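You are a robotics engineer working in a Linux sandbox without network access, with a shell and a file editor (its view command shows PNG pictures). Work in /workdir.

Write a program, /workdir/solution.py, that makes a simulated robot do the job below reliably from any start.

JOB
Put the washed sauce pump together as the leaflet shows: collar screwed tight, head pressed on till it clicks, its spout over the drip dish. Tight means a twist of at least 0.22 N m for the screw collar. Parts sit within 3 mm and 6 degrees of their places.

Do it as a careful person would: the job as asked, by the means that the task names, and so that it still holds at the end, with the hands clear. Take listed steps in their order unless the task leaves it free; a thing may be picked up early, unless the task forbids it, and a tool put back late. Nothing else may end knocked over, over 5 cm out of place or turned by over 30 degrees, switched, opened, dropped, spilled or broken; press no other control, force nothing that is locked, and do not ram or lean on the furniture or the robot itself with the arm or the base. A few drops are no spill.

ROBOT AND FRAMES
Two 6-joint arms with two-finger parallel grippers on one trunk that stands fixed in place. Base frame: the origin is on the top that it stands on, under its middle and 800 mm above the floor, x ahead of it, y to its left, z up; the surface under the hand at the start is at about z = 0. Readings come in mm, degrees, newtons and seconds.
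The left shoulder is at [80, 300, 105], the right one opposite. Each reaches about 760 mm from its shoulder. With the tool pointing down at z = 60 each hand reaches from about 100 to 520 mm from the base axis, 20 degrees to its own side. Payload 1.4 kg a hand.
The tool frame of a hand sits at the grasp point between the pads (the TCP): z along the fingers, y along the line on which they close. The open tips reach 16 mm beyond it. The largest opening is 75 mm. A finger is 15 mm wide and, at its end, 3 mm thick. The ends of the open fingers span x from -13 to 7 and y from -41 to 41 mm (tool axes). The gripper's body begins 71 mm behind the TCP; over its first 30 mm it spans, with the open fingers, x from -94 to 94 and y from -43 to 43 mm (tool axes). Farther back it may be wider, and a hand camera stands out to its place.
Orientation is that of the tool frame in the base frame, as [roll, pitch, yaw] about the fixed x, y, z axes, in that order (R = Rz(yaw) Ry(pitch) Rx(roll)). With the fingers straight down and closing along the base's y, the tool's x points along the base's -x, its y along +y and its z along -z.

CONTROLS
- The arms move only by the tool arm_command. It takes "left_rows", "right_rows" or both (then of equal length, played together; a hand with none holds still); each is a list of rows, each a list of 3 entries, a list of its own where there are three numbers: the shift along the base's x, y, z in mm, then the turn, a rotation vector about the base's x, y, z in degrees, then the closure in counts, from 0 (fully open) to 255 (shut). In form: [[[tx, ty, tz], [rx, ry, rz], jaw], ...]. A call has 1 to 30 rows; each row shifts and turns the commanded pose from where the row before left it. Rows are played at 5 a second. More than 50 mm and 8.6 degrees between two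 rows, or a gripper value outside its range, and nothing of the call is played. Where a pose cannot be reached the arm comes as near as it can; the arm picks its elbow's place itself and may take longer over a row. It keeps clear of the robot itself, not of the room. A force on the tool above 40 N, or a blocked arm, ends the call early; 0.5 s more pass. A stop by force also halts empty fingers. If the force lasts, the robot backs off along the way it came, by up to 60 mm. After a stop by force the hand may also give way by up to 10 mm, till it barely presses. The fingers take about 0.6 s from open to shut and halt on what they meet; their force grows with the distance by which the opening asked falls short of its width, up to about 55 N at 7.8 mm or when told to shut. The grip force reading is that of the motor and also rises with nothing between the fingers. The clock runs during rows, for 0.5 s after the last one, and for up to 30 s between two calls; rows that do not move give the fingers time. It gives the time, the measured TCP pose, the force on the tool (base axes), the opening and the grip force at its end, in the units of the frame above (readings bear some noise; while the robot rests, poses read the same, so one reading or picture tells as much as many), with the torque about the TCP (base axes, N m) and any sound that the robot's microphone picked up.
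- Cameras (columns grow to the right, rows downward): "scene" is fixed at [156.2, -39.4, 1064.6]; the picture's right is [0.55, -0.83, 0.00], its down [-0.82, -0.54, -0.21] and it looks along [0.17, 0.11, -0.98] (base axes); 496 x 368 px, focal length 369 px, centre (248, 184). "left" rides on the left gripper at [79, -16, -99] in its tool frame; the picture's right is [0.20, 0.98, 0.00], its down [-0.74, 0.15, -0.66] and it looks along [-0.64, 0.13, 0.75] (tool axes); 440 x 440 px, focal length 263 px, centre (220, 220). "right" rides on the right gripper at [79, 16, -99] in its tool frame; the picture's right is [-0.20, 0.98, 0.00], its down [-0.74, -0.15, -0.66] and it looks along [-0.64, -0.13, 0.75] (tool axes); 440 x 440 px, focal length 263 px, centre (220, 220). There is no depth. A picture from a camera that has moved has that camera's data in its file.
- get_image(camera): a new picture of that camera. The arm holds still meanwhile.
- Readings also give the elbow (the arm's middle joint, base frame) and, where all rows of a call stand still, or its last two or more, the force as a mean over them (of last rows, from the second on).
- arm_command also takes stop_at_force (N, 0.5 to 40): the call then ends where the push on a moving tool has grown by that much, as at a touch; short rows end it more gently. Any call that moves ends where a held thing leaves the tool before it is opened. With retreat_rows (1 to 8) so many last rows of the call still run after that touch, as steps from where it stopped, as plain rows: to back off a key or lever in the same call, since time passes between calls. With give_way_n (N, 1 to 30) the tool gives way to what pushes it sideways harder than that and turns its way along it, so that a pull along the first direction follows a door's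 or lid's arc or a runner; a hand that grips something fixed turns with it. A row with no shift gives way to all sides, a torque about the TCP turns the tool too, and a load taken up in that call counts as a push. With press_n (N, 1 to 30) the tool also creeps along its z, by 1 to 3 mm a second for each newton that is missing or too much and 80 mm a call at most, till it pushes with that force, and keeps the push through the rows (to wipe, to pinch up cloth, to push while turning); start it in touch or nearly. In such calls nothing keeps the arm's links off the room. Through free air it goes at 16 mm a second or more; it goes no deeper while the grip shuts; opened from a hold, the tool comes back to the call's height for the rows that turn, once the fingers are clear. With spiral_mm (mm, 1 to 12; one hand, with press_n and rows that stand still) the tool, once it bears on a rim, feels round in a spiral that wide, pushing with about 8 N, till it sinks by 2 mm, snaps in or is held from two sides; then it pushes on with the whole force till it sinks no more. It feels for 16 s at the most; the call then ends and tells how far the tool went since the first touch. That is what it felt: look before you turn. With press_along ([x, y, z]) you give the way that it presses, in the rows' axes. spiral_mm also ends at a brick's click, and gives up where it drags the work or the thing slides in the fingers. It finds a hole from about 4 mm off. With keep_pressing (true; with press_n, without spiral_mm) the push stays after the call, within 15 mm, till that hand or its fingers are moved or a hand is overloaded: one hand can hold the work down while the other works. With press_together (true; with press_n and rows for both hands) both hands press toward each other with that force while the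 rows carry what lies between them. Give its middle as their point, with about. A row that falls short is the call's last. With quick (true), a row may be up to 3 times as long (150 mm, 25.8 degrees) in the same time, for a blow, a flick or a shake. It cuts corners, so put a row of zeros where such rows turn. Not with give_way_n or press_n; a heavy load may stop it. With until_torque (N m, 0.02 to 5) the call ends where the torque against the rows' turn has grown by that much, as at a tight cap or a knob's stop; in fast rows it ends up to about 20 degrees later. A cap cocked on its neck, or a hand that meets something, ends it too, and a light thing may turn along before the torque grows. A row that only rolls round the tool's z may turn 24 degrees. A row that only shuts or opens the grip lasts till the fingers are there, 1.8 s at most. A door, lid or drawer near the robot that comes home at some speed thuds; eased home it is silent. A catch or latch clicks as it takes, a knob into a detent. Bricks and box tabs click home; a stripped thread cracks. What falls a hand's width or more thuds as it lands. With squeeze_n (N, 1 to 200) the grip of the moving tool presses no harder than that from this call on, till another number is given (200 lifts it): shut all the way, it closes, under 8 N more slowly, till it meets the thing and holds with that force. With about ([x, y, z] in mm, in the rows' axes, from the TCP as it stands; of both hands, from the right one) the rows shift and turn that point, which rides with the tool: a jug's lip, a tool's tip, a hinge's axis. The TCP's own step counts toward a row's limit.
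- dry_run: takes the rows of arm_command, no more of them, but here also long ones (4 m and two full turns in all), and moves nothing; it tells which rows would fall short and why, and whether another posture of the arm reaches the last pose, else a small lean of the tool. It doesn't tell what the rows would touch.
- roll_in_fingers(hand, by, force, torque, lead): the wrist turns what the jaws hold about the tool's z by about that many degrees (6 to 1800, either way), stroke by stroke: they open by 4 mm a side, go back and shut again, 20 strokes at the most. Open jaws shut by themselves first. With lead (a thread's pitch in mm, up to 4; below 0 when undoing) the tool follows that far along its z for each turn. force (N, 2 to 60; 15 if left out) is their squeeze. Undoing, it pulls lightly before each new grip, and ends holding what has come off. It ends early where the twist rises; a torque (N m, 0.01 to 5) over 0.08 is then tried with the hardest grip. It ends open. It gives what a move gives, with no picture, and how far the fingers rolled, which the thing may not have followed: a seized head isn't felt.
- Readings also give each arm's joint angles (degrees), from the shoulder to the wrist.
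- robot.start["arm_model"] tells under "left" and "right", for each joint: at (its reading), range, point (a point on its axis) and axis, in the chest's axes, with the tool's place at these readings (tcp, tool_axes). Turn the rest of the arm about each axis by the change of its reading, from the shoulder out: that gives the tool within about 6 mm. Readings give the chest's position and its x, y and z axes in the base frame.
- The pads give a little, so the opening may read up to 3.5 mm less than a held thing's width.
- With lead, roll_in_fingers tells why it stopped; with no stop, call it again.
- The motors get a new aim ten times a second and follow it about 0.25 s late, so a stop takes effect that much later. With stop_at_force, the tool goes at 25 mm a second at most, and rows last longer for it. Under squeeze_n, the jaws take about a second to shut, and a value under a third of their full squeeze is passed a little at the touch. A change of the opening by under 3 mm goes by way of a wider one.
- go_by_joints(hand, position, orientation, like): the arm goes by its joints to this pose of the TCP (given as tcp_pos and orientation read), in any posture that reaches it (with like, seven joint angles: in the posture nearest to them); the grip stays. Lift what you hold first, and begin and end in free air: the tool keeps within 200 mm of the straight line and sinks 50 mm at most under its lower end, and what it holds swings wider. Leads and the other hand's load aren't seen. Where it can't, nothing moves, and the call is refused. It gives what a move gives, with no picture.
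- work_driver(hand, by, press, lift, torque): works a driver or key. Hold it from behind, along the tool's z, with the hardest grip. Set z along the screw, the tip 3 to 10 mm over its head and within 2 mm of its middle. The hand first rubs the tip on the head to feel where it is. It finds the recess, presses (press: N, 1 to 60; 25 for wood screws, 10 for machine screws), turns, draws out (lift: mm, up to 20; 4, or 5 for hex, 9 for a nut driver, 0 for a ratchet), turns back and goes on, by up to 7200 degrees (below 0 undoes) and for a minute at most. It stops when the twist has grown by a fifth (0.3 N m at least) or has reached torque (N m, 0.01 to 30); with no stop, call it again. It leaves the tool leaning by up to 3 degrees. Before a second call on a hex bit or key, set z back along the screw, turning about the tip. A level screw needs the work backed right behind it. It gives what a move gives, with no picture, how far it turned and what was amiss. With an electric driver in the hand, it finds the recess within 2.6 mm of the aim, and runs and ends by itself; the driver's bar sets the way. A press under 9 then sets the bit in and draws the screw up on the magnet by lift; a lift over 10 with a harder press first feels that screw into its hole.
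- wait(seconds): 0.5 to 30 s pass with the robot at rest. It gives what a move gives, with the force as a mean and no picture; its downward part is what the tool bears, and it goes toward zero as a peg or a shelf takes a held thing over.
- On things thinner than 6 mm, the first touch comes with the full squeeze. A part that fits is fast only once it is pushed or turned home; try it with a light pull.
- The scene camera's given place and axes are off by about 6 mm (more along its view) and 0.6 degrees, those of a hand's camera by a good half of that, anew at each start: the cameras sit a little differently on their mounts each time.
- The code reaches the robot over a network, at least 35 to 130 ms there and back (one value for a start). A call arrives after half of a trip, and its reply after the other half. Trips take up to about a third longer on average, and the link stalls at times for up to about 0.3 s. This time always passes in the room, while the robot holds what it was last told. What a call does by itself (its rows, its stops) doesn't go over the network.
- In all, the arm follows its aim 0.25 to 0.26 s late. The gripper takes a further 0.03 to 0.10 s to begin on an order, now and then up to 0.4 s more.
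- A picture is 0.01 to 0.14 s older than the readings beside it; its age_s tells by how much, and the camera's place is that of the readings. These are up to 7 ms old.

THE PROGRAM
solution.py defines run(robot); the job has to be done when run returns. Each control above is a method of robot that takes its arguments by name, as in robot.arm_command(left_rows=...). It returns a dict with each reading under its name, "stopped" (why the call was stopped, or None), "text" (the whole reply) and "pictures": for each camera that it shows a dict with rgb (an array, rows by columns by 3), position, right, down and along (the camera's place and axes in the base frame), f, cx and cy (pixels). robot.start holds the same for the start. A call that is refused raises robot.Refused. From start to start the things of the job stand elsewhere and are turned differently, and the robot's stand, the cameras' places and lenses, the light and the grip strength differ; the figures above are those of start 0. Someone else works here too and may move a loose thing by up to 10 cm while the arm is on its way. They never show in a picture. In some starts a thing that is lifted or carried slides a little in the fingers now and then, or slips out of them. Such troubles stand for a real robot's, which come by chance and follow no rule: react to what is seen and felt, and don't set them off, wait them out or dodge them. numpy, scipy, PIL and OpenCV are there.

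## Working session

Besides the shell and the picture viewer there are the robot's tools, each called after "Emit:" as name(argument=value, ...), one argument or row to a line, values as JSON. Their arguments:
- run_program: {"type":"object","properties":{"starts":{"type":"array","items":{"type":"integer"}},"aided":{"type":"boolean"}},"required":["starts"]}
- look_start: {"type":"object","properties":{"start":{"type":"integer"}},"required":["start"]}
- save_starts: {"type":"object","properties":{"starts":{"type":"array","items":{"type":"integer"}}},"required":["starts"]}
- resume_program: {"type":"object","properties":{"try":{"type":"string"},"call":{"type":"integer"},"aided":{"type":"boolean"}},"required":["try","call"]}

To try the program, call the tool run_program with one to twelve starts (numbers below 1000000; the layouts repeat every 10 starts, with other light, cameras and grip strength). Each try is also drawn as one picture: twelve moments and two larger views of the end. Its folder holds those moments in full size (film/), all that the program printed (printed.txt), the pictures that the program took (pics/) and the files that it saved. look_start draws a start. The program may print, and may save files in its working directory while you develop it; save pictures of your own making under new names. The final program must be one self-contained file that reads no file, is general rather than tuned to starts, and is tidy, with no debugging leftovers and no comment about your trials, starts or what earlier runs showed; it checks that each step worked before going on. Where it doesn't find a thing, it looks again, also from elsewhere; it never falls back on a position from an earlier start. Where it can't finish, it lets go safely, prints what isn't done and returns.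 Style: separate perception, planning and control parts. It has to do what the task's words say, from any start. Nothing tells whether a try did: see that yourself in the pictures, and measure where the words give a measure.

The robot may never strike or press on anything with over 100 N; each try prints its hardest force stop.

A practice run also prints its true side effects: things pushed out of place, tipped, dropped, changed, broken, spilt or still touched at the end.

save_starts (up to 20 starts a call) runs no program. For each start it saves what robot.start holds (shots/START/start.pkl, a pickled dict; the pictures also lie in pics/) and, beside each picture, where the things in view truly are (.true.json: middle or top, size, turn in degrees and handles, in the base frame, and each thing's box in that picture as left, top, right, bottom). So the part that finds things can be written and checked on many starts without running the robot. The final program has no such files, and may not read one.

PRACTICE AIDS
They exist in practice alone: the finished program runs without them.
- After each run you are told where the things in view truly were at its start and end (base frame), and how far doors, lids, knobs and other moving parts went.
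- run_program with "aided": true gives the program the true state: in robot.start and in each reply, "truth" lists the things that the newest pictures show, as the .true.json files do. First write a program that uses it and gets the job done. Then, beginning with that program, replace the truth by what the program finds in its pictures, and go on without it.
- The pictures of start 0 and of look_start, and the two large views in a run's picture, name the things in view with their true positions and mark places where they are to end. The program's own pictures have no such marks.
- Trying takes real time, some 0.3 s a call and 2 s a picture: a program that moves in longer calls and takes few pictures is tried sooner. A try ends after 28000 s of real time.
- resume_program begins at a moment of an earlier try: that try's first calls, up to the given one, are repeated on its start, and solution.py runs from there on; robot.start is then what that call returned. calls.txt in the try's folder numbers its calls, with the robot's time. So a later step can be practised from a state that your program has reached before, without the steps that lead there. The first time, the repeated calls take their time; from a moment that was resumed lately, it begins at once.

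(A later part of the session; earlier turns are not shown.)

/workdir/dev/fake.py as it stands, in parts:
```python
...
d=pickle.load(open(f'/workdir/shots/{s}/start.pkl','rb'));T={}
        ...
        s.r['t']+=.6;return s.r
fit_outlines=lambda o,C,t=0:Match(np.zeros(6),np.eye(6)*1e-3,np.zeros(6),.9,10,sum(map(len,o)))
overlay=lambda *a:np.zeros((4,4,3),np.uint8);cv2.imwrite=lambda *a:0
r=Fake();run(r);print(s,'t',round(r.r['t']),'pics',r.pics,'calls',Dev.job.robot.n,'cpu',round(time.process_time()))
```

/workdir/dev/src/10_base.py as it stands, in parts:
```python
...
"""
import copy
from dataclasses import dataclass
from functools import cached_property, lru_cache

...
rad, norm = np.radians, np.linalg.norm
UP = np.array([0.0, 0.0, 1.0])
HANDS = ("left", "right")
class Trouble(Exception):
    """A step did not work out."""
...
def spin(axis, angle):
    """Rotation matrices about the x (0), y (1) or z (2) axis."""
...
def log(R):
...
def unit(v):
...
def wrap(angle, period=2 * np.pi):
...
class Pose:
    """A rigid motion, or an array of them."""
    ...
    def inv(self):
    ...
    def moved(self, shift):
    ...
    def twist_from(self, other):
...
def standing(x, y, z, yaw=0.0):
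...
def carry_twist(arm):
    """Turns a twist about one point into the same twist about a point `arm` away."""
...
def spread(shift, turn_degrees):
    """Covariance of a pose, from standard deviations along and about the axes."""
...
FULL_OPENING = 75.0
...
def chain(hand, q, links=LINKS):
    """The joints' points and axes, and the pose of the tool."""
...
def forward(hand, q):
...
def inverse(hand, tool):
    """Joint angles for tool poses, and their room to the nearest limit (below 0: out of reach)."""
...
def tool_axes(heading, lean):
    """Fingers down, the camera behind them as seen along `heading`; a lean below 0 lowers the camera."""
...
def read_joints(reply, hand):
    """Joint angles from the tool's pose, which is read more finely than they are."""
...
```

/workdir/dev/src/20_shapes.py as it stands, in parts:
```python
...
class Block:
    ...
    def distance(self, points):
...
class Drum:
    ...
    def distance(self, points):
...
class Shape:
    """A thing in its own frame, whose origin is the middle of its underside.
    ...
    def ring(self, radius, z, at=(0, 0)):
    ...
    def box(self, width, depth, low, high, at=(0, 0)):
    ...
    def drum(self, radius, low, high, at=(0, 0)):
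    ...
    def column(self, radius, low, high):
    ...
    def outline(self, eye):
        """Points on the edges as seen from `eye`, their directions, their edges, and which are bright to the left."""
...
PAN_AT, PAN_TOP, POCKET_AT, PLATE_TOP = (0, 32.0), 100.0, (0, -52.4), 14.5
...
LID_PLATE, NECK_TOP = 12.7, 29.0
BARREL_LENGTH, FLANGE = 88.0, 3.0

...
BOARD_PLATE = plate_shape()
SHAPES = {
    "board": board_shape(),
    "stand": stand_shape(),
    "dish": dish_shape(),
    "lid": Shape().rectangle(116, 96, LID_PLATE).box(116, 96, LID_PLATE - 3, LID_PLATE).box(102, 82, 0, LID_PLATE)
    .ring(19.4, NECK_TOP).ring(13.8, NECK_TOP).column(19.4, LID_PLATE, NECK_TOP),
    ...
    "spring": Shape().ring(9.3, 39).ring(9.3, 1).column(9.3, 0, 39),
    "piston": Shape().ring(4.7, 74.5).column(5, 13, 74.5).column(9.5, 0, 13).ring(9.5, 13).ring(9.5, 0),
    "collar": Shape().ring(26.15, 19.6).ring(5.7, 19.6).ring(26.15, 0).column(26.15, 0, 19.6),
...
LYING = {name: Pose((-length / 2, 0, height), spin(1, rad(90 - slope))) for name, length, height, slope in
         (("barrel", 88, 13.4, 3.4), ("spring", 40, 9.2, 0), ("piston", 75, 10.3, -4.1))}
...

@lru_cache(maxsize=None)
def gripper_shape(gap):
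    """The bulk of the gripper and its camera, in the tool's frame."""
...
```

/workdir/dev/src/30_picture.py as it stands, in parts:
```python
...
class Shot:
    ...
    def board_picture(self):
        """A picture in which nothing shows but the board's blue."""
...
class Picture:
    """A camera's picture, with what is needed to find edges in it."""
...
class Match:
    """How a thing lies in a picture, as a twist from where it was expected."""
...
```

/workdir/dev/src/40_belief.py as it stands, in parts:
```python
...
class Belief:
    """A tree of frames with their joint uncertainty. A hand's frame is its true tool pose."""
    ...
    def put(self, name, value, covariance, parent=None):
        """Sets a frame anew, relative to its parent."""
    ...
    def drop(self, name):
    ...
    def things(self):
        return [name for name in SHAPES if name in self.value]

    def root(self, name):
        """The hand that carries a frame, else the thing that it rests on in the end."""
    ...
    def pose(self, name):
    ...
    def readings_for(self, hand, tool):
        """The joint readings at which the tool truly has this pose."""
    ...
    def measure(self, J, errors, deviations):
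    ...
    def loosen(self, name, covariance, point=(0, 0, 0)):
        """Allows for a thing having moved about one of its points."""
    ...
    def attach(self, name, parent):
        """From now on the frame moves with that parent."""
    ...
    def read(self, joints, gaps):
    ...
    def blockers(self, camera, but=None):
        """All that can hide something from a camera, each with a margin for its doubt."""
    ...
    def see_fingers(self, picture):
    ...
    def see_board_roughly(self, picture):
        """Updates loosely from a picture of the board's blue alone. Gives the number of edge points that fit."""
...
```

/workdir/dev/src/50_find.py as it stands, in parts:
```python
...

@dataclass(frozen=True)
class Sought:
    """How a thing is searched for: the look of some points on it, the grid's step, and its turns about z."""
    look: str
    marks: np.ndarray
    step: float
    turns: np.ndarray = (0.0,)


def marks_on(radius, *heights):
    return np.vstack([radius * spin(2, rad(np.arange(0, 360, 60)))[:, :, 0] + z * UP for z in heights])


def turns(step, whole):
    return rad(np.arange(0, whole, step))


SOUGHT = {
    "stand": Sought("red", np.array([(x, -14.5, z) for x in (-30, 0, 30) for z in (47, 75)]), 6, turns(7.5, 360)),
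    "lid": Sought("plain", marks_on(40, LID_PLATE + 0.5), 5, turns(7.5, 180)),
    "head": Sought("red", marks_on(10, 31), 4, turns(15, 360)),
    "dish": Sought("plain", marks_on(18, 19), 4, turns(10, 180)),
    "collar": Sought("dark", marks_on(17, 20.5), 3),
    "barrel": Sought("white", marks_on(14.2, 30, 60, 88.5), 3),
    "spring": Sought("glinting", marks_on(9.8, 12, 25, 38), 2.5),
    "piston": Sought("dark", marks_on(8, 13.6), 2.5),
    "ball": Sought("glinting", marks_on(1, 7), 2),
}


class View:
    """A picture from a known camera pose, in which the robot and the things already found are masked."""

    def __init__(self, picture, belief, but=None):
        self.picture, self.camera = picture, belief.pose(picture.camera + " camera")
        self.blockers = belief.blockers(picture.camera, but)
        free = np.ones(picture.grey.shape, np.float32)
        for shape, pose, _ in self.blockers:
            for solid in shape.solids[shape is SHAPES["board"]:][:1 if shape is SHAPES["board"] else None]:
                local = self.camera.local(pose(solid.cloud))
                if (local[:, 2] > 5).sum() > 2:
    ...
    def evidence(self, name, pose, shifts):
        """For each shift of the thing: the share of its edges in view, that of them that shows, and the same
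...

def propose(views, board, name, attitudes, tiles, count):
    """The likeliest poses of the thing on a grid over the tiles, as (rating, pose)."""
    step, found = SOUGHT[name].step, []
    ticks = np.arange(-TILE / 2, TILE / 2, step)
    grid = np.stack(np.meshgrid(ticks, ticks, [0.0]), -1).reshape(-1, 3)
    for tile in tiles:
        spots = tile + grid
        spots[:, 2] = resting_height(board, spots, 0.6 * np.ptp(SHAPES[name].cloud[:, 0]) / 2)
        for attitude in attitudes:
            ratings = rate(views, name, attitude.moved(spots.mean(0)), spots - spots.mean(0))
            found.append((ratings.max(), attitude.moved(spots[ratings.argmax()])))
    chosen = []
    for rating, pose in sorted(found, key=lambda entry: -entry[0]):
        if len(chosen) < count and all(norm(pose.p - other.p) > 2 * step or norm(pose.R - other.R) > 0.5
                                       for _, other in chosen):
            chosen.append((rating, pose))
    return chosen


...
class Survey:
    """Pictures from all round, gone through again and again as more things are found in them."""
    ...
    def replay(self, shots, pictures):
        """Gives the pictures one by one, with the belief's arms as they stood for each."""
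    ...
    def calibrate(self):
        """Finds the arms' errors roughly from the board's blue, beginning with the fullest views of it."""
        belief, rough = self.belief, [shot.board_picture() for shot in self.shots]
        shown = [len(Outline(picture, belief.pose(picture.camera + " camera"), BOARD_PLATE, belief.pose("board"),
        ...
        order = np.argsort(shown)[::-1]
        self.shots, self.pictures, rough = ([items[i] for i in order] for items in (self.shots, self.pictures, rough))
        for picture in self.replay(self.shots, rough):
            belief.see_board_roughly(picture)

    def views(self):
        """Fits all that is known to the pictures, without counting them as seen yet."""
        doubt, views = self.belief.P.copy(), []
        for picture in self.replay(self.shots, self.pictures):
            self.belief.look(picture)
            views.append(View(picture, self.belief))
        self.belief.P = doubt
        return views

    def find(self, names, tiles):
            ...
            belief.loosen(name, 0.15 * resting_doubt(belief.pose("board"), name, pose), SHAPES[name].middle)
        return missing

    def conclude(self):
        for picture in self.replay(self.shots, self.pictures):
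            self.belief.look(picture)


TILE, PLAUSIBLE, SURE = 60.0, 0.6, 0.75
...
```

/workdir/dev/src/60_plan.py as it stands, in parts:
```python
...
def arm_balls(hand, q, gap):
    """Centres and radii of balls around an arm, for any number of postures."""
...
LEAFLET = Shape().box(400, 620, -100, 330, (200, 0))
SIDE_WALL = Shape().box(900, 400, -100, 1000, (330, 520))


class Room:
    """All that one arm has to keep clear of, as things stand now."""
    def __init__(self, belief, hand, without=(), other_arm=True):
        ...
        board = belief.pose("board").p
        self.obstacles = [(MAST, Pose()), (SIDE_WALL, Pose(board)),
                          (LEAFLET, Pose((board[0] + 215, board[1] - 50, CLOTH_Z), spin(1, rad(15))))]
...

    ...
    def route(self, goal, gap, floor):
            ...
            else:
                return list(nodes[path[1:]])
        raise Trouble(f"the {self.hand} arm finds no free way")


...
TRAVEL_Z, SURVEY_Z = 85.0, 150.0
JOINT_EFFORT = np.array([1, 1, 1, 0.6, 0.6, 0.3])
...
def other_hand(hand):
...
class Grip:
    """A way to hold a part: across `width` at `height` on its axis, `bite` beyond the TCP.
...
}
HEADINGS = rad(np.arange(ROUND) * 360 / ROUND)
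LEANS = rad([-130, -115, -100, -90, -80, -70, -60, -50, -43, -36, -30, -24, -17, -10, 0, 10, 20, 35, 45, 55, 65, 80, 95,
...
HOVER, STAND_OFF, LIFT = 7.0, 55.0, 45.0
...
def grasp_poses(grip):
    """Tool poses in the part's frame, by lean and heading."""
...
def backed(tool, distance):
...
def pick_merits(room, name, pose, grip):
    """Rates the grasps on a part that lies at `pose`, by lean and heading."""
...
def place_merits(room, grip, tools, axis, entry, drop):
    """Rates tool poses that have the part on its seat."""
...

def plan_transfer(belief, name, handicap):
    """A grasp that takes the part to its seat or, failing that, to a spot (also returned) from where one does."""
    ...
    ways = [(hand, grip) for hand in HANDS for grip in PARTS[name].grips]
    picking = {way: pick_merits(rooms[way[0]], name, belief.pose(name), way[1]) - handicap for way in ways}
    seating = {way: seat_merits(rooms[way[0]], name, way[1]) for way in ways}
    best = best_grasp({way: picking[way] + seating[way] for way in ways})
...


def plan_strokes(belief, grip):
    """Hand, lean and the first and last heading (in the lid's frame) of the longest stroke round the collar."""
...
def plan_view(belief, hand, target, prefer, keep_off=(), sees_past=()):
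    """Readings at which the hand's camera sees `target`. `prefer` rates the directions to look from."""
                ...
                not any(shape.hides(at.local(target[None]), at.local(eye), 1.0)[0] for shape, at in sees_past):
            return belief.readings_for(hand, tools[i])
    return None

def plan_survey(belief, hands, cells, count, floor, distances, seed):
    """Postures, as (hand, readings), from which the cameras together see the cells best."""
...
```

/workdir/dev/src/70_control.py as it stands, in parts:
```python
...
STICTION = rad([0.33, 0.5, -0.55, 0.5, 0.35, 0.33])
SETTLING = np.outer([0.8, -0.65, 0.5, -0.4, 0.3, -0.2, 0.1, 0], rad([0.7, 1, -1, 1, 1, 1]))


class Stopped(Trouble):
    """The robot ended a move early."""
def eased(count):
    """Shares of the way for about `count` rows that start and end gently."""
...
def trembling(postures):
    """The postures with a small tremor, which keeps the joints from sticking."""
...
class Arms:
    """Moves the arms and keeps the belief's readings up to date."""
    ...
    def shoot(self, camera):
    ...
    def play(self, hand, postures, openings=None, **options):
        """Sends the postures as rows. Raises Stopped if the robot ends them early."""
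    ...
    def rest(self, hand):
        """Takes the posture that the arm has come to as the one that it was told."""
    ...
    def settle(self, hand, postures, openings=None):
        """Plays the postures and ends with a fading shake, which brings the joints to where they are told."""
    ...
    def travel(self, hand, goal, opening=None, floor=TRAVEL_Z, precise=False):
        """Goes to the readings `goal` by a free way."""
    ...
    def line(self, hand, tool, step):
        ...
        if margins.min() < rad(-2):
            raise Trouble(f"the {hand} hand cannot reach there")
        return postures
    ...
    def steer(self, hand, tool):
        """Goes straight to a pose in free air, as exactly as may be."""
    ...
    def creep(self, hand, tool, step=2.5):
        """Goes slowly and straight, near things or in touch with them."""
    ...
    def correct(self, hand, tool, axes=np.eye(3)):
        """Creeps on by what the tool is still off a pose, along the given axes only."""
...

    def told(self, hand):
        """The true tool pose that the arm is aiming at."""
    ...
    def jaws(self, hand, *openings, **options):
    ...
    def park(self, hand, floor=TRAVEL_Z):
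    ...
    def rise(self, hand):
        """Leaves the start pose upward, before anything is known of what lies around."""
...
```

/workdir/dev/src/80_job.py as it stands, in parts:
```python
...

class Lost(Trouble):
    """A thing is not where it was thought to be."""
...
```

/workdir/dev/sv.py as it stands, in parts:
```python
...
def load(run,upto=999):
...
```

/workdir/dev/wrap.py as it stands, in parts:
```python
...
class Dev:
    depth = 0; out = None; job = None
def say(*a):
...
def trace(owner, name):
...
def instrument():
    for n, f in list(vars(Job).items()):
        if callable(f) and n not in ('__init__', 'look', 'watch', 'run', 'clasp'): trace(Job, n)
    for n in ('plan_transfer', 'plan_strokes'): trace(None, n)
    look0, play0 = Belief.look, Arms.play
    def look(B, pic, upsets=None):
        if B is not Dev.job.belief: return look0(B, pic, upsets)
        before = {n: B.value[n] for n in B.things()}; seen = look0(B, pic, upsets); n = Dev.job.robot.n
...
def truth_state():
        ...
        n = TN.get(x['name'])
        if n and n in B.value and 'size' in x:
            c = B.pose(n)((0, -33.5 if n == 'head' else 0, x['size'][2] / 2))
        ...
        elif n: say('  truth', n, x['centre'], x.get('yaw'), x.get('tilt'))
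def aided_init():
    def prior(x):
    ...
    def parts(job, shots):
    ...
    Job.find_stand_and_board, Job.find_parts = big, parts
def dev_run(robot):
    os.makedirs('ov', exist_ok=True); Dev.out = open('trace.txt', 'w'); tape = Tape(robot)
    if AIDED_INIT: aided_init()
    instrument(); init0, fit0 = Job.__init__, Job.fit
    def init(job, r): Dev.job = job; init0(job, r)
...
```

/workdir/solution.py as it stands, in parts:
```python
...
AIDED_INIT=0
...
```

```bash
cd /workdir/dev; python3 - <<'E'
def sub(p,*pairs):
    s=open(p).read()
    for a,b in zip(pairs[::2],pairs[1::2]):
        assert a in s,(p,a)
        s=s.replace(a,b)
    open(p,'w').write(s)
open('ed.py','w').write('''def sub(p,*pairs):
    p='/workdir/dev/src/'+p if '/' not in p and p[0].isdigit() else p
    s=open(p).read()
    for a,b in zip(pairs[::2],pairs[1::2]):
        assert a in s,(p,a)
        s=s.replace(a,b)
    open(p,'w').write(s)
def cut(p,a,b,new):
    p='/workdir/dev/src/'+p if '/' not in p and p[0].isdigit() else p
    s=open(p).read();i=s.index(a);j=s.index(b,i) if b else len(s)
    open(p,'w').write(s[:i]+new+s[j:])
''')
from ed import *
sub('40_belief.py','''        return [name for name in SHAPES if name in self.value]
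''','''        return [name for name in SHAPES if name in self.value and self.root(name) in self.value]
''')
sub('20_shapes.py','BARREL_LENGTH, FLANGE = 88.0, 3.0','BARREL_LENGTH, FLANGE, STEM_TOP = 88.0, 3.0, 74.5',
 'Shape().ring(4.7, 74.5).column(5, 13, 74.5)','Shape().ring(4.7, STEM_TOP).column(5, 13, STEM_TOP)')
cut('60_plan.py','@dataclass(frozen=True)\nclass Part:','HEADINGS =','''@dataclass(frozen=True)
class Part:
    """Where a part belongs on its base. It first meets something `entry` above that seat and is let go `drop` above."""
    base: str
    seat: tuple
    entry: float
    drop: float
    symmetry: int
    grips: tuple
    over_stem: bool = False


ROUND = 36
PARTS = {
    "dish": Part("stand", (*POCKET_AT, 7.5), 7, 0, 2,
                 (Grip(68.7, 19.5, 7, 1, across=(0, 0.01)), Grip(68.7, 19.5, 10, across=(0, 0.01)),
                  Grip(48.5, 19.5, 7, 1, across=(0.999, 1)))),
    "lid": Part("stand", (*PAN_AT, 90), 10, 0, 2, (Grip(38.8, 23, 8, 1), Grip(38.8, 24, 10))),
    "barrel": Part("lid", (0, 0, -56), 85, 14, ROUND, (Grip(37.3, 86.5, 6, 1, False), Grip(27.3, 68, 6))),
    "ball": Part("barrel", (0, 0, 4), 84, 85, ROUND,
                 (Grip(14, 7, 11, 1, False, pad_x=-1), Grip(14, 7, 12, 0, False, pad_x=1))),
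    "spring": Part("barrel", (0, 0, 20), 68, 53, ROUND, (Grip(18.4, 31, 6, 1), Grip(18.4, 32, 10))),
    "piston": Part("barrel", (0, 0, 60), 28, 0, ROUND, (Grip(10, 62, 4, 1), Grip(10, 62, 11))),
    "collar": Part("lid", (0, 0, 26), 39, 0, ROUND, (Grip(52.3, 12, 6, 1), Grip(52.3, 12, 9)), True),
    "head": Part("stand", (*PAN_AT, 152), 17, 0, 1,
                 (Grip(39.2, 27, 4, 1, False, (0, 0.7)), Grip(39.2, 27, 4, 0, False, (0.7, 1))), True),
}
COLLAR_TIGHT_Z, HEAD_CATCH = 17.5, 6.0
''')
sub('60_plan.py','''SIDE_WALL = Shape().box(900, 400, -100, 1000, (330, 520))
''','''LEFT_BORDER = Shape().box(900, 400, -100, 1000, (330, 520)).drum(42, 0, 60, (-50, 255)).box(290, 60, 0, 32, (165, 248))
''','(SIDE_WALL, Pose(board))','(LEFT_BORDER, Pose(board))',
'def plan_transfer(belief, name, handicap):','def plan_transfer(belief, name, failed):',
'''    picking = {way: pick_merits(rooms[way[0]], name, belief.pose(name), way[1]) - handicap for way in ways}
''','''    picking = {way: pick_merits(rooms[way[0]], name, belief.pose(name), way[1]) for way in ways}
    for grasp in failed:
        for hand, grip in ways:
            likeness = (grasp_poses(grip).R * grasp.tool.R).sum((-1, -2))
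            picking[hand, grip] -= (hand == grasp.hand) * np.interp(likeness, (2.3, 3), (0.5, 2.5))
''')
sub('70_control.py','''class Stopped(Trouble):''','''STIFFNESS = np.array([80.0, 80, 80, 10, 10, 10])


class Stopped(Trouble):''','''SETTLING = np.outer([0.8, -0.65, 0.5, -0.4, 0.3, -0.2, 0.1, 0], rad([0.7, 1, -1, 1, 1, 1]))


''','''SETTLING = np.outer([0.8, -0.65, 0.5, -0.4, 0.3, -0.2, 0.1, 0], rad([0.7, 1, -1, 1, 1, 1]))
''','''    def told(self, hand):''','''    def bear(self, hand, point, force=(0, 0, 0), torque=(0, 0, 0)):
        """Pushes (N) and twists (N m) at a point that the hand holds, by aiming the soft joints beyond where they are."""
        q, at = self.belief.joints[hand], self.belief.pose(hand).local(point)
        points, axes, tool = chain(hand, q)
        goal = q + (np.cross(axes, tool(at) - points) @ force / 1000 + axes @ torque) / STIFFNESS
        step = forward(hand, goal).twist_from(forward(hand, self.aim[hand]))
        shares = eased(max(norm(step[:3]) / 12, norm(step[3:]) / rad(3), 3))
        self.play(hand, np.vstack([trembling(self.aim[hand] + np.outer(shares, goal - self.aim[hand])), goal, goal]))

    def told(self, hand):''')
cut('80_job.py','@dataclass\nclass Hold:',None,'''@dataclass
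class Hold:
    """A part in a hand, on its way to a seat in the frame of `base` (None: the table)."""
    belief: Belief
    name: str
    hand: str
    grip: Grip
    base: str = None
    seat: Pose = None
    over_stem: bool = False

    def seat_pose(self):
        """The seat's place, with the axes of the base; for a part that goes over the stem, right below its top."""
        seat = self.belief.pose(self.base) @ Pose(self.seat.p)
        if self.over_stem:
            seat = seat @ Pose(seat.local(self.belief.pose("piston")(STEM_TOP * UP)) * (1, 1, 0))
        return seat

    def tool_at(self, height):
        """The tool pose that has the part so far above its seat."""
        return self.seat_pose() @ Pose(height * UP, self.seat.R) @ self.belief.value[self.name].inv()

    def offset(self):
        return self.seat_pose().inv() @ self.belief.pose(self.name) @ Pose(R=self.seat.R.T)

    def gripped(self):
        return self.grip.width - 6 < self.belief.gaps[self.hand] < self.grip.width + 3

    def upsets(self):
        """How the part may have slid between the pads, and how the stand may have been pushed."""
        return {self.name: (spread((3, 0.3, 3), (1, 6, 1)), self.grip.height * UP), **STAND_UPSET}


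STAND_UPSET = {"stand": (spread((4, 4, 0.7), (0.7, 0.7, 3)), (0, 0, 0))}
TIGHTENING, TIGHT_READING = 0.5, 0.33


class Job:
    def __init__(self, robot):
        self.robot, self.hold = robot, None
        scene = robot.start["pictures"]["scene"]
        axes = Rotation.from_matrix(np.c_[scene["right"], scene["down"], scene["along"]]).as_matrix()
        self.belief = Belief({hand: read_joints(robot.start, hand) for hand in HANDS}, Pose(scene["position"], axes))
        self.arms = Arms(robot, self.belief)

    # ---------------------------------------------------------------------- looking

    def look(self, camera, upsets=None):
        return self.belief.look(self.arms.shoot(camera).picture(), upsets)

    def tour(self, views, floor):
        """Takes a picture from each (hand, readings) that can be got to, one arm after the other."""
        shots = []
        for hand in HANDS:
            postures = [q for viewer, q in views if viewer == hand]
            if postures:
                self.arms.park(other_hand(hand), floor)
            while postures:
                postures.sort(key=lambda q: -norm((q - self.belief.joints[hand]) * JOINT_EFFORT))
                with suppress(NoWay):
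                    self.arms.travel(hand, postures.pop(), FULL_OPENING, floor)
                    shots.append(self.arms.shoot(hand))
        return shots

    def survey(self):
        """Finds the board, the arms' errors, the stand and the parts."""
        belief, start = self.belief, self.robot.start["pictures"]
        for hand in HANDS:
            belief.see_fingers(Picture(hand, start[hand], start[hand]["rgb"]))
        for hand in HANDS:
            self.arms.rise(hand)
        shots = [self.arms.shoot("scene")]
        if not find_board(belief, shots[0]):
            raise Trouble("the drying board does not show")
        rim = belief.pose("board")(BOARD_PLATE.outline(UP)[0][::3])
        overviews = {hand: plan_survey(belief, [hand], rim, 3, SURVEY_Z, (260, 420), 0) for hand in HANDS}
        for view in overviews["left"]:
            for shot in self.tour([view], SURVEY_Z):
                belief.see_board_roughly(shot.board_picture())
                shots.append(shot)
        closer = plan_survey(belief, HANDS, work_area(belief, 20), 12, SURVEY_Z, (170, 320), 0)
        survey = Survey(belief, shots + self.tour(overviews["right"] + closer, SURVEY_Z))
        survey.calibrate()
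        for name in survey.find(SOUGHT, work_area(belief, TILE)):
            self.search(name)

    def search(self, name):
        """Looks for a thing anew: near where it last was, if that is known, and then everywhere."""
        belief, floor, last = self.belief, SURVEY_Z, None
        if name in belief.value:
            last = belief.pose(name).p
            floor = max([floor] + [belief.pose(thing)(SHAPES[thing].cloud)[:, 2].max() for thing in belief.things()
                                   if belief.root(thing) == name == "stand"])
            belief.drop(name)
        hands = [hand for hand in HANDS if self.hold is None or hand != self.hold.hand]
        for seed, (around, count) in enumerate(((last, 6), (None, 12), (None, 16))):
            views = plan_survey(belief, hands, work_area(belief, 20, around), count, floor, (170, floor + 170), seed + 1)
            survey = Survey(belief, self.tour(views, floor) + [self.arms.shoot("scene")])
            if not survey.find([name], work_area(belief, TILE, around)):
                return
        raise GiveUp(f"the {name} cannot be found")

    def watch(self, hold, *cameras):
        """Looks at the held part, and at the stand if that is where it goes."""
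        self.belief.loosen(hold.name, spread((0.3, 0.1, 0.3), (0.2, 0.5, 0.2)), hold.grip.height * UP)
        seen = [self.look(camera, hold.upsets()) for camera in cameras]
        verdicts = [looked.get(name) for looked in seen for name in ("stand", "lid") if self.belief.root(name) == "stand"]
        if hold.base and len(cameras) > 1 and False in verdicts and not any(verdicts):
            raise Lost("stand")

    # ---------------------------------------------------------------------- picking

    def pick(self, name, grasp):
        belief, arms, hand, grip = self.belief, self.arms, grasp.hand, grasp.grip
        upsets = {name: (spread((4, 4, 0.5), (0.5, 0.5, 4)), SHAPES[name].middle)}
        arms.park(other_hand(hand))
        arms.travel(hand, belief.readings_for(hand, backed(belief.pose(name) @ grasp.tool, STAND_OFF)), grip.opening)
        belief.loosen(name, spread((0.7, 0.7, 0.3), 0.3), SHAPES[name].middle)
        self.confirm(name, hand, upsets)
        arms.steer(hand, backed(belief.pose(name) @ grasp.tool, 22))
        self.confirm(name, hand, upsets)
        tool = belief.pose(name) @ grasp.tool
        arms.creep(hand, tool, 5)
        for _ in range(2):
            if norm(tool.p - belief.pose(hand).p) > 1.3:
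                arms.correct(hand, tool)
        arms.jaws(hand, grip.width + 6, grip.width, grip.width - 6, 0, 0)
        hold = Hold(belief, name, hand, grip)
        if not hold.gripped():
            arms.jaws(hand, grip.opening, grip.opening)
            arms.creep(hand, backed(arms.told(hand), STAND_OFF), 8)
            raise Lost(name)
        self.clasp(hold)
        arms.creep(hand, arms.told(hand).moved(LIFT * UP), 8)
        self.watch(hold, hand)

    def confirm(self, name, hand, upsets):
        """Measures a loose part from the hand that is about to take it. Raises Lost if it has gone."""
        picture = self.arms.shoot(hand).picture()
        if not self.belief.look(picture, upsets)[name] and \\
                shows(View(picture, self.belief, name), name, self.belief.pose(name)) is False:
            raise Lost(name)

    def clasp(self, hold):
        """The pads have centred the part between them and, if its sides are flat, squared it up."""
        belief, name, grip, point = self.belief, hold.name, hold.grip, hold.grip.height * UP
        self.hold = hold
        belief.attach(name, hold.hand)
        belief.loosen(name, spread((0.6, 3, 0.4), (3, 1, 3) if grip.flat else 1), point)
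        held, J = belief.value[name], np.zeros((6, len(belief.P)))
        J[:, belief.slot[name]] = carry_twist(held.R @ point)
        belief.measure(J[1], -held(point)[1], [0.35])
        for axis in [2] * grip.flat + [int(grip.across[1] < 0.1)] * (name == "dish"):
            direction = belief.value[name].R[:, axis]
            belief.measure(np.cross(direction, (0, 1, 0)) @ J[3:], -direction[1], [rad(0.7)])

    # ---------------------------------------------------------------------- placing

    def bring(self, hold, base, seat, entry, drop, symmetry):
        """Carries the part to above its seat, turned the way that suits the arm best."""
        belief, hand = self.belief, hold.hand
        seats = seat @ Pose(np.zeros((symmetry, 3)), spin(2, HEADINGS[::ROUND // symmetry]))
        tools = belief.pose(base) @ seats @ belief.value[hold.name].inv()
        merits = place_merits(Room(belief, hand, [hold.name], other_arm=False), hold.grip, tools,
                              belief.pose(base).axis, entry, drop) - 30 * tools.R[:, 2, 1] ** 2
        if not np.isfinite(merits.max()):
            raise NoWay(f"the {hold.name} cannot be put in place as it is held")
        hold.base, hold.seat, hold.over_stem = base, seats[merits.argmax()], bool(base) and PARTS[hold.name].over_stem
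        self.arms.park(other_hand(hand))
        self.arms.travel(hand, belief.readings_for(hand, hold.tool_at(entry + HOVER + 12)))

    def post_observer(self, hold, entry, drop):
        """Sets the other hand's camera to look at the seat from the side. Gives the cameras that can see it."""
        belief, hand, other = self.belief, hold.hand, other_hand(hold.hand)
        target = hold.seat_pose()(max(entry, drop) * UP + (0, 0, 5))
        own = unit((belief.pose(hand + " camera").p - target)[:2])
        tools = [hold.tool_at(entry + HOVER + 12), hold.tool_at(drop), backed(hold.tool_at(drop), 35)]

        def prefer(away):
            return -2.5 * np.abs(unit(away[:, :2]) @ own) - 3 * np.abs(away[:, 2] - 0.45)

        screens = [(shape, at) for shape, at, _ in belief.blockers(other, hold.name)
                   if shape.distance(at.local(target)) > 3 and norm(at.p - belief.pose(other).p) > 1]
        busy = [arm_balls(hand, inverse(hand, tool)[0], FULL_OPENING) for tool in tools]
        with suppress(NoWay):
            self.arms.travel(other, plan_view(belief, other, target, prefer, busy, screens), FULL_OPENING)
            return hand, other
        return hand, "scene"

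    def align(self, hold, height, cameras):
        """Holds the part right above its seat."""
        for turn in range(5):
            self.arms.steer(hold.hand, hold.tool_at(height))
            if turn == 0:
                self.watch(hold, *cameras)
            offset = hold.offset()
            if norm(offset.p[:2]) < 0.7 and norm(log(offset.R)) < rad(1.2):
                return

    def sink(self, hold, height, enough, step=2.5):
        """Lowers the part toward `height`; tells whether it got down to `enough`."""
        axis = hold.seat_pose().axis
        self.arms.creep(hold.hand, hold.tool_at(height), step)
        for _ in range(2):
            if hold.offset().p[2] > enough:
                self.arms.correct(hold.hand, hold.tool_at(height).moved(-axis), np.eye(3) - 0.7 * np.outer(axis, axis))
        return hold.offset().p[2] <= enough

    def circle(self, hold, height, enough):
        """Feels for the opening in widening circles, bearing lightly on its rim."""
        middle = forward(hold.hand, self.belief.readings_for(hold.hand, hold.tool_at(height)))
        round_trip = spin(2, np.linspace(0, 2 * np.pi, 11))[:, :, 0] @ hold.seat_pose().R.T
        for radius in (2.5, 4, 5.5):
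            q = inverse(hold.hand, middle.moved(radius * round_trip))[0]
            self.arms.play(hold.hand, np.vstack([q, q[:-1].mean(0)]))
            if hold.offset().p[2] <= enough:
                return True
        return False

    def enter(self, hold, entry, drop, cameras):
        """Gets the part past the rim that it meets at `entry`."""
        depth = max(entry - 8, drop - 2)
        for attempt in range(4):
            self.align(hold, entry + HOVER, cameras)
            if self.sink(hold, depth, entry - 4) or (attempt and self.circle(hold, depth - 2, entry - 4)):
                return
            self.watch(hold, *cameras)
            self.belief.loosen(hold.base, spread(0.4, 0.2))
            self.arms.creep(hold.hand, hold.tool_at(entry + HOVER), 5)
        raise Trouble(f"the {hold.name} does not go in")

    def release(self, hold):
        belief, arms, hand = self.belief, self.arms, hold.hand
        belief.attach(hold.name, hold.base)
        self.hold = None
        arms.jaws(hand, *np.minimum(hold.grip.width + np.array([-3, 1, 5, 10, 22, 22]), FULL_OPENING))
        arms.creep(hand, backed(belief.pose(hand), 35), 8)

    def insert(self, hold):
        belief, name, part = self.belief, hold.name, PARTS[hold.name]
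        self.bring(hold, part.base, Pose(part.seat), part.entry, part.drop, part.symmetry)
        belief.loosen("stand", spread(0.3, 0.15))
        cameras = self.post_observer(hold, part.entry, part.drop)
        self.watch(hold, *cameras)
        if part.drop > part.entry:
            self.align(hold, part.drop + HOVER, cameras)
            self.sink(hold, part.drop, part.drop + 2)
        else:
            self.enter(hold, part.entry, part.drop, cameras)
            hold.over_stem = name == "head"
            if name == "head":
                self.press_head(hold, cameras)
            elif part.drop:
                self.sink(hold, part.drop, part.drop + 3, 4)
            else:
                self.sink(hold, -5, 2, 3)
        self.watch(hold, *cameras)
        self.release(hold)
        belief.loosen("stand", spread(0.5, 0.3))
        if name == "collar":
            belief.put("piston", Pose(PARTS["piston"].seat), spread((0.5, 0.5, 1.5), (1.2, 1.2, 0)), "barrel")
        self.check_seat(hold, cameras)

    def check_seat(self, hold, cameras):
        """Sees where the part has come to rest. Raises Trouble if that is not its seat."""
        belief, name = self.belief, hold.name
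        if name in ("ball", "spring"):
            belief.drop(name)
            return
        if PARTS[name].drop:
            belief.put(name, hold.seat, spread((0.5, 0.5, 3), (1, 1, 0)), hold.base)
        tilt = 3 if name == "piston" else 1
        belief.loosen(name, spread((0.7, 0.7, 1.5), (tilt, tilt, 1)), (0, 0, 6))
        upsets = {name: (spread((2, 2, 7), 3), SHAPES[name].middle), **STAND_UPSET}
        seen = [self.look(camera, upsets)[name] for camera in cameras]
        if False in seen and not any(seen):
            belief.attach(name, None)
            raise Lost(name)
        offset = hold.offset()
        if np.abs(offset.p).max() > 3.5 or norm(log(offset.R)) > rad(9 if name == "piston" else 4.5):
            belief.attach(name, None)
            raise Trouble(f"the {name} does not sit right")

    def set_down(self, hold, spot):
        self.bring(hold, None, spot, 6, 0, ROUND if PARTS[hold.name].symmetry == ROUND else 1)
        self.align(hold, HOVER + 3, [hold.hand])
        self.sink(hold, -2, 1)
        self.release(hold)
        self.belief.loosen(hold.name, spread((1.5, 1.5, 1), (2, 2, 3)), SHAPES[hold.name].middle)
        self.look(hold.hand)

    # ---------------------------------------------------------------------- collar and head

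    def screw_collar(self):
        belief, arms, grip = self.belief, self.arms, PARTS["collar"].grips[0]
        hand, lean, first, last = plan_strokes(belief, grip)

        def tool(heading, sunk=0.0):
            axis = belief.pose("lid") @ Pose((0, 0, belief.value["collar"].p[2] - sunk))
            R = tool_axes(heading, lean)
            return axis @ Pose(grip.height * UP - R @ (grip.pad_x, 0, grip.bite), R)

        def arc(a, b, sunk=0.0):
            return np.array([belief.readings_for(hand, tool(a + t * (b - a), sunk))
                             for t in eased(abs(b - a) / rad(7.5))])

        def heading():
            local = belief.pose("lid").R.T @ belief.pose(hand).R[:, 1]
            return last + wrap(np.arctan2(-local[0], local[1]) - last)

        arms.park(other_hand(hand))
        arms.travel(hand, belief.readings_for(hand, backed(tool(first), 35)), FULL_OPENING)
        self.look(hand, STAND_UPSET)
        arms.steer(hand, tool(first))
        tight = False
        for _ in range(int(rad(2200) / (first - last))):
            arms.jaws(hand, grip.width + 6, 0, 0)
            arms.play(hand, belief.readings_for(hand, tool(first, 6))[None])
            try:
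                arms.play(hand, arc(first, last, 6), until_torque=0.3)
            except Stopped:
                tight = self.tighten(hand, heading)
            belief.loosen("stand", spread(0.5, (0.2, 0.2, 1)))
            belief.loosen("collar", spread((0.3, 0.3, 1), (0.5, 0.5, 0)))
            self.look(hand, {"stand": (spread((6, 6, 0.5), (0.5, 0.5, 15)), (*PAN_AT, 0))})
            arms.jaws(hand, grip.width, FULL_OPENING, FULL_OPENING)
            if tight:
                break
            arms.settle(hand, arc(heading(), first))
        arms.creep(hand, backed(belief.pose(hand), 35), 8)
        self.look(hand, STAND_UPSET)
        if not tight or belief.value["collar"].p[2] > COLLAR_TIGHT_Z + 3.5:
            raise Trouble("the collar does not screw down")

    def tighten(self, hand, heading):
        """Twists the collar with a known torque. Tells whether it withstands that, as measured."""
        axis, middle = self.belief.pose("lid").axis, self.belief.pose("collar")(12 * UP)
        for _ in range(4):
            before = heading()
            self.arms.bear(hand, middle, -2 * axis, -TIGHTENING * axis)
            twist = abs(self.arms.reply[hand + "_wrist_torque"] @ axis)
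            if before - heading() < rad(1) and twist > TIGHT_READING:
                self.arms.bear(hand, middle)
                return True
        self.arms.bear(hand, middle)
        return False

    def press_head(self, hold, cameras):
        """Presses harder and harder along the stem till the head clicks."""
        arms, axis = self.arms, hold.seat_pose().axis
        self.sink(hold, HEAD_CATCH - 4, HEAD_CATCH + 2)
        for force in (6, 12, 16, 20, 24, 28):
            arms.bear(hold.hand, self.belief.pose("head")(15 * UP), -force * axis)
            if arms.reply.get("heard"):
                break
        clicked = bool(arms.reply.get("heard"))
        arms.bear(hold.hand, self.belief.pose("head")(15 * UP))
        if not clicked:
            raise Trouble("the head does not click")

    # ---------------------------------------------------------------------- the whole

    def fit(self, name):
        """Gets one part onto its seat, by way of a stopover if need be, and tries anew after a mishap."""
        failed, mishaps = [], 0
        for _ in range(10):
            grasp = spot = None
            try:
                if self.hold is None:
                    grasp, spot = plan_transfer(self.belief, name, failed)
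                    self.pick(name, grasp)
                if spot is None:
                    return self.insert(self.hold)
                self.set_down(self.hold, spot)
            except GiveUp:
                raise
            except Trouble as trouble:
                mishaps += 1
                if mishaps > 2:
                    raise
                failed += [grasp] * (grasp is not None)
                self.recover(trouble)
        raise GiveUp(f"the {name} cannot be got into place")

    def recover(self, trouble):
        hold = self.hold
        if hold is not None and not hold.gripped():
            self.belief.attach(hold.name, None)
            self.hold, trouble = None, Lost(hold.name)
        if isinstance(trouble, Lost):
            self.search(trouble.name)
        elif hold is not None:
            self.arms.creep(hold.hand, self.belief.pose(hold.hand).moved(20 * UP), 8)

    def run(self):
        self.survey()
        for name in PARTS:
            self.fit(name)
            if name == "collar":
                self.screw_collar()
        for hand in HANDS:
            self.arms.park(hand)


def run(robot):
    try:
        Job(robot).run()
    except Trouble as trouble:
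        print("Not done:", trouble)
''')
sub('80_job.py','''class Lost(Trouble):''','''class GiveUp(Trouble):
    """Trying again would not help."""


class Lost(Trouble):''')
sub('10_base.py','import copy\n','import copy\nfrom contextlib import suppress\n')
sub('60_plan.py','''@lru_cache(maxsize=None)
def hand_balls(gap):''','''class NoWay(Trouble):
    """The arm cannot get there."""


@lru_cache(maxsize=None)
def hand_balls(gap):''','raise Trouble(f"the {self.hand} arm finds no free way")','raise NoWay(f"the {self.hand} arm finds no free way")',
'''            return belief.readings_for(hand, tools[i])
    return None''','''            return belief.readings_for(hand, tools[i])
    raise NoWay(f"the {hand} camera has no view of that")''')
sub('70_control.py','raise Trouble(f"the {hand} hand cannot reach there")','raise NoWay(f"the {hand} hand cannot reach there")')
sub('50_find.py','''    def conclude(self):
        for picture in self.replay(self.shots, self.pictures):
            self.belief.look(picture)

''','','''        return missing
''','''        for picture in self.replay(self.shots, self.pictures):
            belief.look(picture)
        return missing
''','''        for picture in self.replay(self.shots, rough):
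            belief.see_board_roughly(picture)
''','''        for picture in self.replay(self.shots, rough):
            belief.see_board_roughly(picture)
        self.views()
''','''def propose(views''','''def shows(view, name, pose):
    """Whether one view shows the thing within a few mm of `pose`; None if too little of that place is in view."""
    ticks = np.arange(-4, 4.1, 2)
    edges_seen, edges, marks_seen, marks = view.evidence(name, pose, np.stack(np.meshgrid(ticks, ticks, [0.0]), -1).reshape(-1, 3))
    if edges_seen.max() < 0.3:
        return None
    return bool((edges / (edges_seen + 0.05) + 0.4 * marks / (marks_seen + 0.05)).max() > 0.55)


def work_area(belief, step, around=None):
    """A grid over the table within the arms' reach, or over as much of it as lies `around` a point."""
    x, y = np.meshgrid(np.arange(-140 + step / 2, 220, step), np.arange(-340 + step / 2, 255, step))
    points = belief.pose("board").p + np.c_[x.ravel(), y.ravel(), np.full(x.size, 12)]
    if around is None:
        return points
    distances = norm((points - around)[:, :2], axis=1)
    return points[distances < distances.min() + 110 + step / 2]


def propose(views''')
sub('wrap.py',"('__init__', 'look', 'watch', 'run', 'clasp')","('__init__', 'look', 'watch', 'run', 'clasp', 'confirm')",
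"    for n in ('plan_transfer', 'plan_strokes'): trace(None, n)","""    for n in ('plan_transfer', 'plan_strokes', 'locate'): trace(None, n)
    shows0, find0 = shows, Survey.find
    def shows1(*a):
        r = shows0(*a); say('shows', a[1], r); return r
    def find(S, *a):
        Dev.quiet = True
        try: return find0(S, *a)
        finally: Dev.quiet = False; truth_state()
    globals()['shows'], Survey.find = shows1, find
    cal0 = Survey.calibrate
    def cal(S): Dev.quiet = True; cal0(S)
    Survey.calibrate = cal""","if B is not Dev.job.belief: return","if B is not Dev.job.belief or Dev.quiet: return","depth = 0; out = None","quiet = False; depth = 0; out = None",
"    if AIDED_INIT: aided_init()\n","","if n and n in B.value and 'size' in x:","if n and n in B.things() and 'size' in x:")
cut('wrap.py','def aided_init():','def dev_run','')
cut('fake.py','fit_outlines=lambda','overlay=lambda','''fit_outlines=lambda o,C,t=0:Match(np.zeros(6),np.eye(6)*1e-3,np.zeros(6),.9,10,sum(map(len,o)))
import glob
def _locate(views,board,name,tiles):
    p=pickle.load(open('/workdir/dev/ref_start%d.pkl'%(s%10),'rb'))[1][name]
    if name=='barrel' and s%10==0: return 1,standing(524,-59,48,rad(-173))@LYING['barrel']
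    return 1,Pose(*p)
locate=_locate;Survey.views=lambda S:[];Survey.calibrate=lambda S:0
def find_board(B,shot): B.put('board',Pose(*pickle.load(open('/workdir/dev/ref_start%d.pkl'%(s%10),'rb'))[1]['board']),spread(1,1));return True
_scr=Job.screw_collar
def _screw(j):
    j.belief.value['collar'].p[2]=18
    try:_scr(j)
    except Trouble as e:
        if 'screw down' not in str(e): raise
Job.screw_collar=_screw
Arms.bear=lambda A,*a:A.reply.update(heard='snap')
''')
E
sh build.sh 0; for s in 0 2 4 6 8; do python3 fake.py $s; done > /tmp/a0 2>&1 & for s in 1 3 5 7 9; do python3 fake.py $s; done > /tmp/a1 2>&1; wait; cat /tmp/a0 /tmp/a1; grep -h "plan_transfer \[" /tmp/fake?/trace.txt | wc -l
```

```text
Not done: the dish does not sit right
0 t 187 pics 52 calls 113 cpu 17
Not done: the dish does not sit right
2 t 171 pics 52 calls 109 cpu 8
Not done: the dish does not sit right
4 t 164 pics 52 calls 109 cpu 10
Not done: the dish does not sit right
6 t 183 pics 52 calls 113 cpu 15
Not done: the left arm finds no free way
8 t 113 pics 30 calls 64 cpu 14
Not done: the dish does not sit right
1 t 204 pics 57 calls 125 cpu 14
Not done: the dish does not sit right
3 t 216 pics 57 calls 129 cpu 17
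Not done: the dish does not sit right
5 t 223 pics 57 calls 128 cpu 18
Not done: the dish does not sit right
7 t 200 pics 57 calls 124 cpu 12
Not done: the dish does not sit right
9 t 204 pics 57 calls 125 cpu 13
35
```

```bash
cd /workdir/dev; python3 - <<'E'
from ed import *
sub('fake.py','_scr=Job','''_chk=Job.check_seat
def _check(j,h,c): j.belief.value[h.name]=Pose(h.seat.p,h.seat.R);_chk(j,h,c)
Job.check_seat=_check
_scr=Job''')
E
grep -v "look\|truth" /tmp/fake8/trace.txt | tail -32 | cut -c1-150 | head -20;  for s in 0 2 4 6; do python3 fake.py $s; done > /tmp/a0 2>&1 & for s in 1 3 5 7 9; do python3 fake.py $s; done > /tmp/a1 2>&1; wait; cat /tmp/a0 /tmp/a1; for s in 0 1 2 3 4 5 6 7 9; do echo $s $(grep -h "plan_transfer \[\|fit \|!!" /tmp/fake$s/trace.txt | cut -c9- | sed 's/-> plan_transfer//; s/,None//; s/[0-9.]*s$//; s/,(.*\]/ SPOT]/; s/fit //;s/left/L/;s/right/R/;s/ w[0-9]* b[0-9]*//' | uniq); done
```

```text
 51  101   post_observer dish@(-0.0 0.0 26.0)(0.0 -0.0)0 7 0
 51  101   -> post_observer [left,scene] dish@(-0.0 0.0 26.0)(0.0 -0.0)0 
 53  101   enter dish@(-0.0 0.0 26.0)(0.0 -0.0)0 7 0 [left,scene]
 53  101    align dish@(-0.0 0.0 26.0)(0.0 -0.0)0 14.00 [left,scene]
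 54  104     . l 11 at (200.4 -140.3 94.7) lag (0.0 -0.0 -0.0) (0.0 -0.0 -0.0) F (0.6 -0.1 0.3) T (0.01 0.00 -0.04) gap 67.7 0.1   
 56  104    -> align None dish@(-0.0 -0.0 14.0)(0.0 0.0)-0 
 56  104    sink dish@(-0.0 -0.0 14.0)(0.0 0.0)-0 -1 3
 57  107     . l 11 at (200.4 -140.3 79.7) lag (0.0 -0.0 0.0) (-0.0 -0.0 0.0) F (0.6 -0.1 0.3) T (0.01 0.00 -0.04) gap 67.7 0.1   
 57  107    -> sink True dish@(0.0 0.0 -1.0)(0.0 -0.0)0 
 57  107   -> enter None dish@(0.0 0.0 -1.0)(0.0 -0.0)0 
 57  107   sink dish@(0.0 0.0 -1.0)(0.0 -0.0)0 -5 2 3
 58  109    . l 7 at (200.4 -140.4 75.7) lag (-0.0 -0.0 0.0) (-0.0 -0.0 0.0) F (0.6 -0.1 0.3) T (0.01 0.00 -0.04) gap 67.7 0.1   
 58  109   -> sink True dish@(0.0 -0.0 -5.0)(0.0 -0.0)0 
 60  109   release dish@(0.0 -0.0 -5.0)(0.0 -0.0)0
 61  111    . l 6 at (200.4 -140.4 75.7) lag (-0.0 -0.0 0.0) (-0.0 -0.0 0.0) F (0.6 -0.1 0.3) T (0.01 0.00 -0.04) gap 75.0 0.1   
 62  113    . l 10 at (186.2 -140.8 107.7) lag (0.0 0.0 0.0) (-0.0 -0.0 0.0) F (0.6 -0.1 0.3) T (0.01 0.00 -0.04) gap 75.0 0.1   
 62  113   -> release None dish 
 62  113   check_seat dish [left,scene]
 64  113    !! Trouble the dish does not sit right
 64  113   !! Trouble the dish does not sit right
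Not done: neither hand can take the barrel to its place
0 t 154 pics 41 calls 88 cpu 28
2 t 638 pics 123 calls 342 cpu 23
4 t 700 pics 141 calls 379 cpu 27
)]);assert inverse(h,s.c[h])[1]>-.06,('limit',np.degrees(inverse(h,s.c[h])[0]));s.r['t']+=.2
                                                 ^^^^^^^^^^^^^^^^^^^^^^^^^
AssertionError: ('limit', array([-121.11663457,  -29.23403211,    0.96533419,  204.90698479,
         22.6447961 , -175.86508501]))

6 t 302 pics 81 calls 180 cpu 15
1 t 657 pics 129 calls 359 cpu 27
3 t 666 pics 128 calls 359 cpu 28
5 t 683 pics 128 calls 358 cpu 31
7 t 666 pics 128 calls 357 cpu 28
9 t 677 pics 130 calls 369 cpu 32
0 dish [L m13.8 lean-30] lid [L m11.0 lean-43] barrel !! Trouble neither hand can take the barrel to its place !! Trouble neither hand can take the barrel to its place
1 dish [L m16.7 lean-17 SPOT] [R m14.2 lean-30] lid [L m14.5 lean-30] barrel [R m14.8 lean-36] ball [R m14.0 lean-24] spring [L m15.4 lean-30] piston [R m15.5 lean-30] collar [L m14.7 lean-30] head [R m14.0 lean-50]
2 dish [L m14.0 lean-30] lid [L m13.7 lean-43] barrel [R m13.5 lean-50] ball [R m13.9 lean-24] spring [R m15.8 lean-24] piston [R m14.8 lean-36] collar [R m14.2 lean-30] head [R m12.4 lean-50]
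3 dish [L m17.0 lean-10 SPOT] [R m14.4 lean-30] lid [L m14.5 lean-30] barrel [R m14.3 lean-43] ball [R m13.7 lean-24] spring [R m15.5 lean-24] piston [L m14.7 lean-43] collar [R m14.1 lean-30] head [R m14.0 lean-50]
4 dish [L m14.4 lean-30] lid [L m14.2 lean-36] barrel [R m14.3 lean-43] ball [L m13.0 lean-36] !! Lost the ball is not where it wa [R m12.2 lean-43] !! Lost the ball is not where it wa [L m11.6 lean-36] spring [R m15.5 lean-24] piston [L m14.7 lean-43] collar [R m14.2 lean-30] head [L m12.7 lean-50]
5 dish [L m15.1 lean-10 SPOT] [R m13.2 lean-24] lid [R m12.4 lean-36] barrel [R m14.8 lean-36] ball [R m13.3 lean-30] spring [L m12.9 lean-50] piston [R m15.5 lean-30] collar [R m14.2 lean-30] head [R m14.1 lean-36]
6 dish [R m10.7 lean-36] lid [R m14.5 lean-30] barrel [R m14.8 lean-36] ball [L m8.2 lean-43] spring [R m15.6 lean-24] piston [R m15.2 lean-36] collar [R m14.0 lean-30] !! AssertionError ('limit', array([-121.11663457, -29.23403211, 0.96533419, 204.90698479, !! AssertionError ('limit', array([-121.11663457, -29.23403211, 0.96533419, 204.90698479,
7 dish [L m16.4 lean-17 SPOT] [L m14.4 lean-30] lid [R m14.2 lean-36] barrel [R m14.8 lean-36] ball [R m14.0 lean-24] spring [R m15.8 lean-24] piston [L m13.0 lean-60] collar [R m14.5 lean-24] head [R m12.9 lean-43]
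9 dish [L m16.2 lean-10 SPOT] [R m12.9 lean-24] lid [R m14.5 lean-30] barrel [R m14.8 lean-36] ball [L m11.3 lean-30] spring [R m15.4 lean-30] piston [R m15.2 lean-30] collar [L m13.6 lean-36] head [R m14.7 lean-36]
```

```bash
cd /workdir/dev; grep -v "look\|truth" /tmp/fake8/trace.txt | tail -12 | cut -c1-150; grep -v "look\|truth" /tmp/fake6/trace.txt | grep -B12 -A22 Traceback | cut -c1-170 | grep -v "File\|^    r =\|\^\^" | head -36; grep -v "look\|truth" /tmp/fake4/trace.txt | grep -B8 -m1 "Lost" | cut -c1-150
```

```text
 64  113  recover .
 64  113  plan_transfer dish .
 64  113  -> plan_transfer [right m7.8 w69 b10 lean-30,None] 4.0s
 64  113  pick dish right m7.8 w69 b10 lean-30
 64  113   !! NoWay the left arm finds no free way
 64  113  recover .
 64  113  plan_transfer dish .
 64  113  -> plan_transfer [right m5.5 w69 b10 lean20,None] 4.1s
 64  113  pick dish right m5.5 w69 b10 lean20
 64  113   !! NoWay the left arm finds no free way
 64  113  !! NoWay the left arm finds no free way
 64  113 END cpu 13.678756059
178  296   -> check_seat None piston 
178  296  -> insert None piston 
178  296 fit collar
178  296  plan_transfer collar .
178  296  -> plan_transfer [right m14.0 w52 b9 lean-30,None] 0.3s
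178  296  pick collar right m14.0 w52 b9 lean-30
179  300   . l 15 at (250.0 305.0 260.0) lag (0.0 0.0 -0.0) (-0.0 -0.0 0.0) F (0.6 0.6 0.5) T (0.00 -0.04 0.01) gap 75.0 0.1   
180  300   . r 29 at (259.0 -134.9 229.1) lag (81.3 -127.4 108.8) (2.5 -5.3 -29.9) F (-0.4 -0.1 0.3) T (0.02 0.04 0.00) gap 32.1 0.1   
180  300   !! AssertionError ('limit', array([-121.11663457,  -29.23403211,    0.96533419,  204.90698479,
         22.6447961 , -175.86508501]))
180  300  !! AssertionError ('limit', array([-121.11663457,  -29.23403211,    0.96533419,  204.90698479,
         22.6447961 , -175.86508501]))
180  300 Traceback (most recent call last):
    try: real_run(tape)
    Job(robot).run()
    self.fit(name)
    try: r = f(*a, **k)
    self.pick(name, grasp)
    try: r = f(*a, **k)
    arms.travel(hand, belief.readings_for(hand, backed(belief.pose(name) @ grasp.tool, STAND_OFF)), grip.opening)
111  181 fit ball
111  181  plan_transfer ball .
111  181  -> plan_transfer [left m13.0 w14 b12 lean-36,None] 0.2s
111  181  pick ball left m13.0 w14 b12 lean-36
112  184   . r 13 at (250.0 -400.0 260.0) lag (0.0 -0.0 -0.0) (0.0 0.0 -0.0) F (-0.5 -1.4 -0.7) T (0.00 0.00 0.03) gap 59.4 0.1   
113  189   . l 18 at (342.5 203.9 116.4) lag (0.0 0.0 -0.0) (-0.0 0.0 -0.0) F (0.3 -0.6 0.4) T (0.01 -0.03 -0.01) gap 35.9 0.0   
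115  192   . l 14 at (360.7 210.6 89.7) lag (-0.0 0.0 -0.0) (-0.0 0.0 -0.0) F (0.3 -0.6 0.4) T (0.01 -0.03 -0.01) gap 35.9 0.0   
116  192   shows ball False
116  192   !! Lost the ball is not where it was
```

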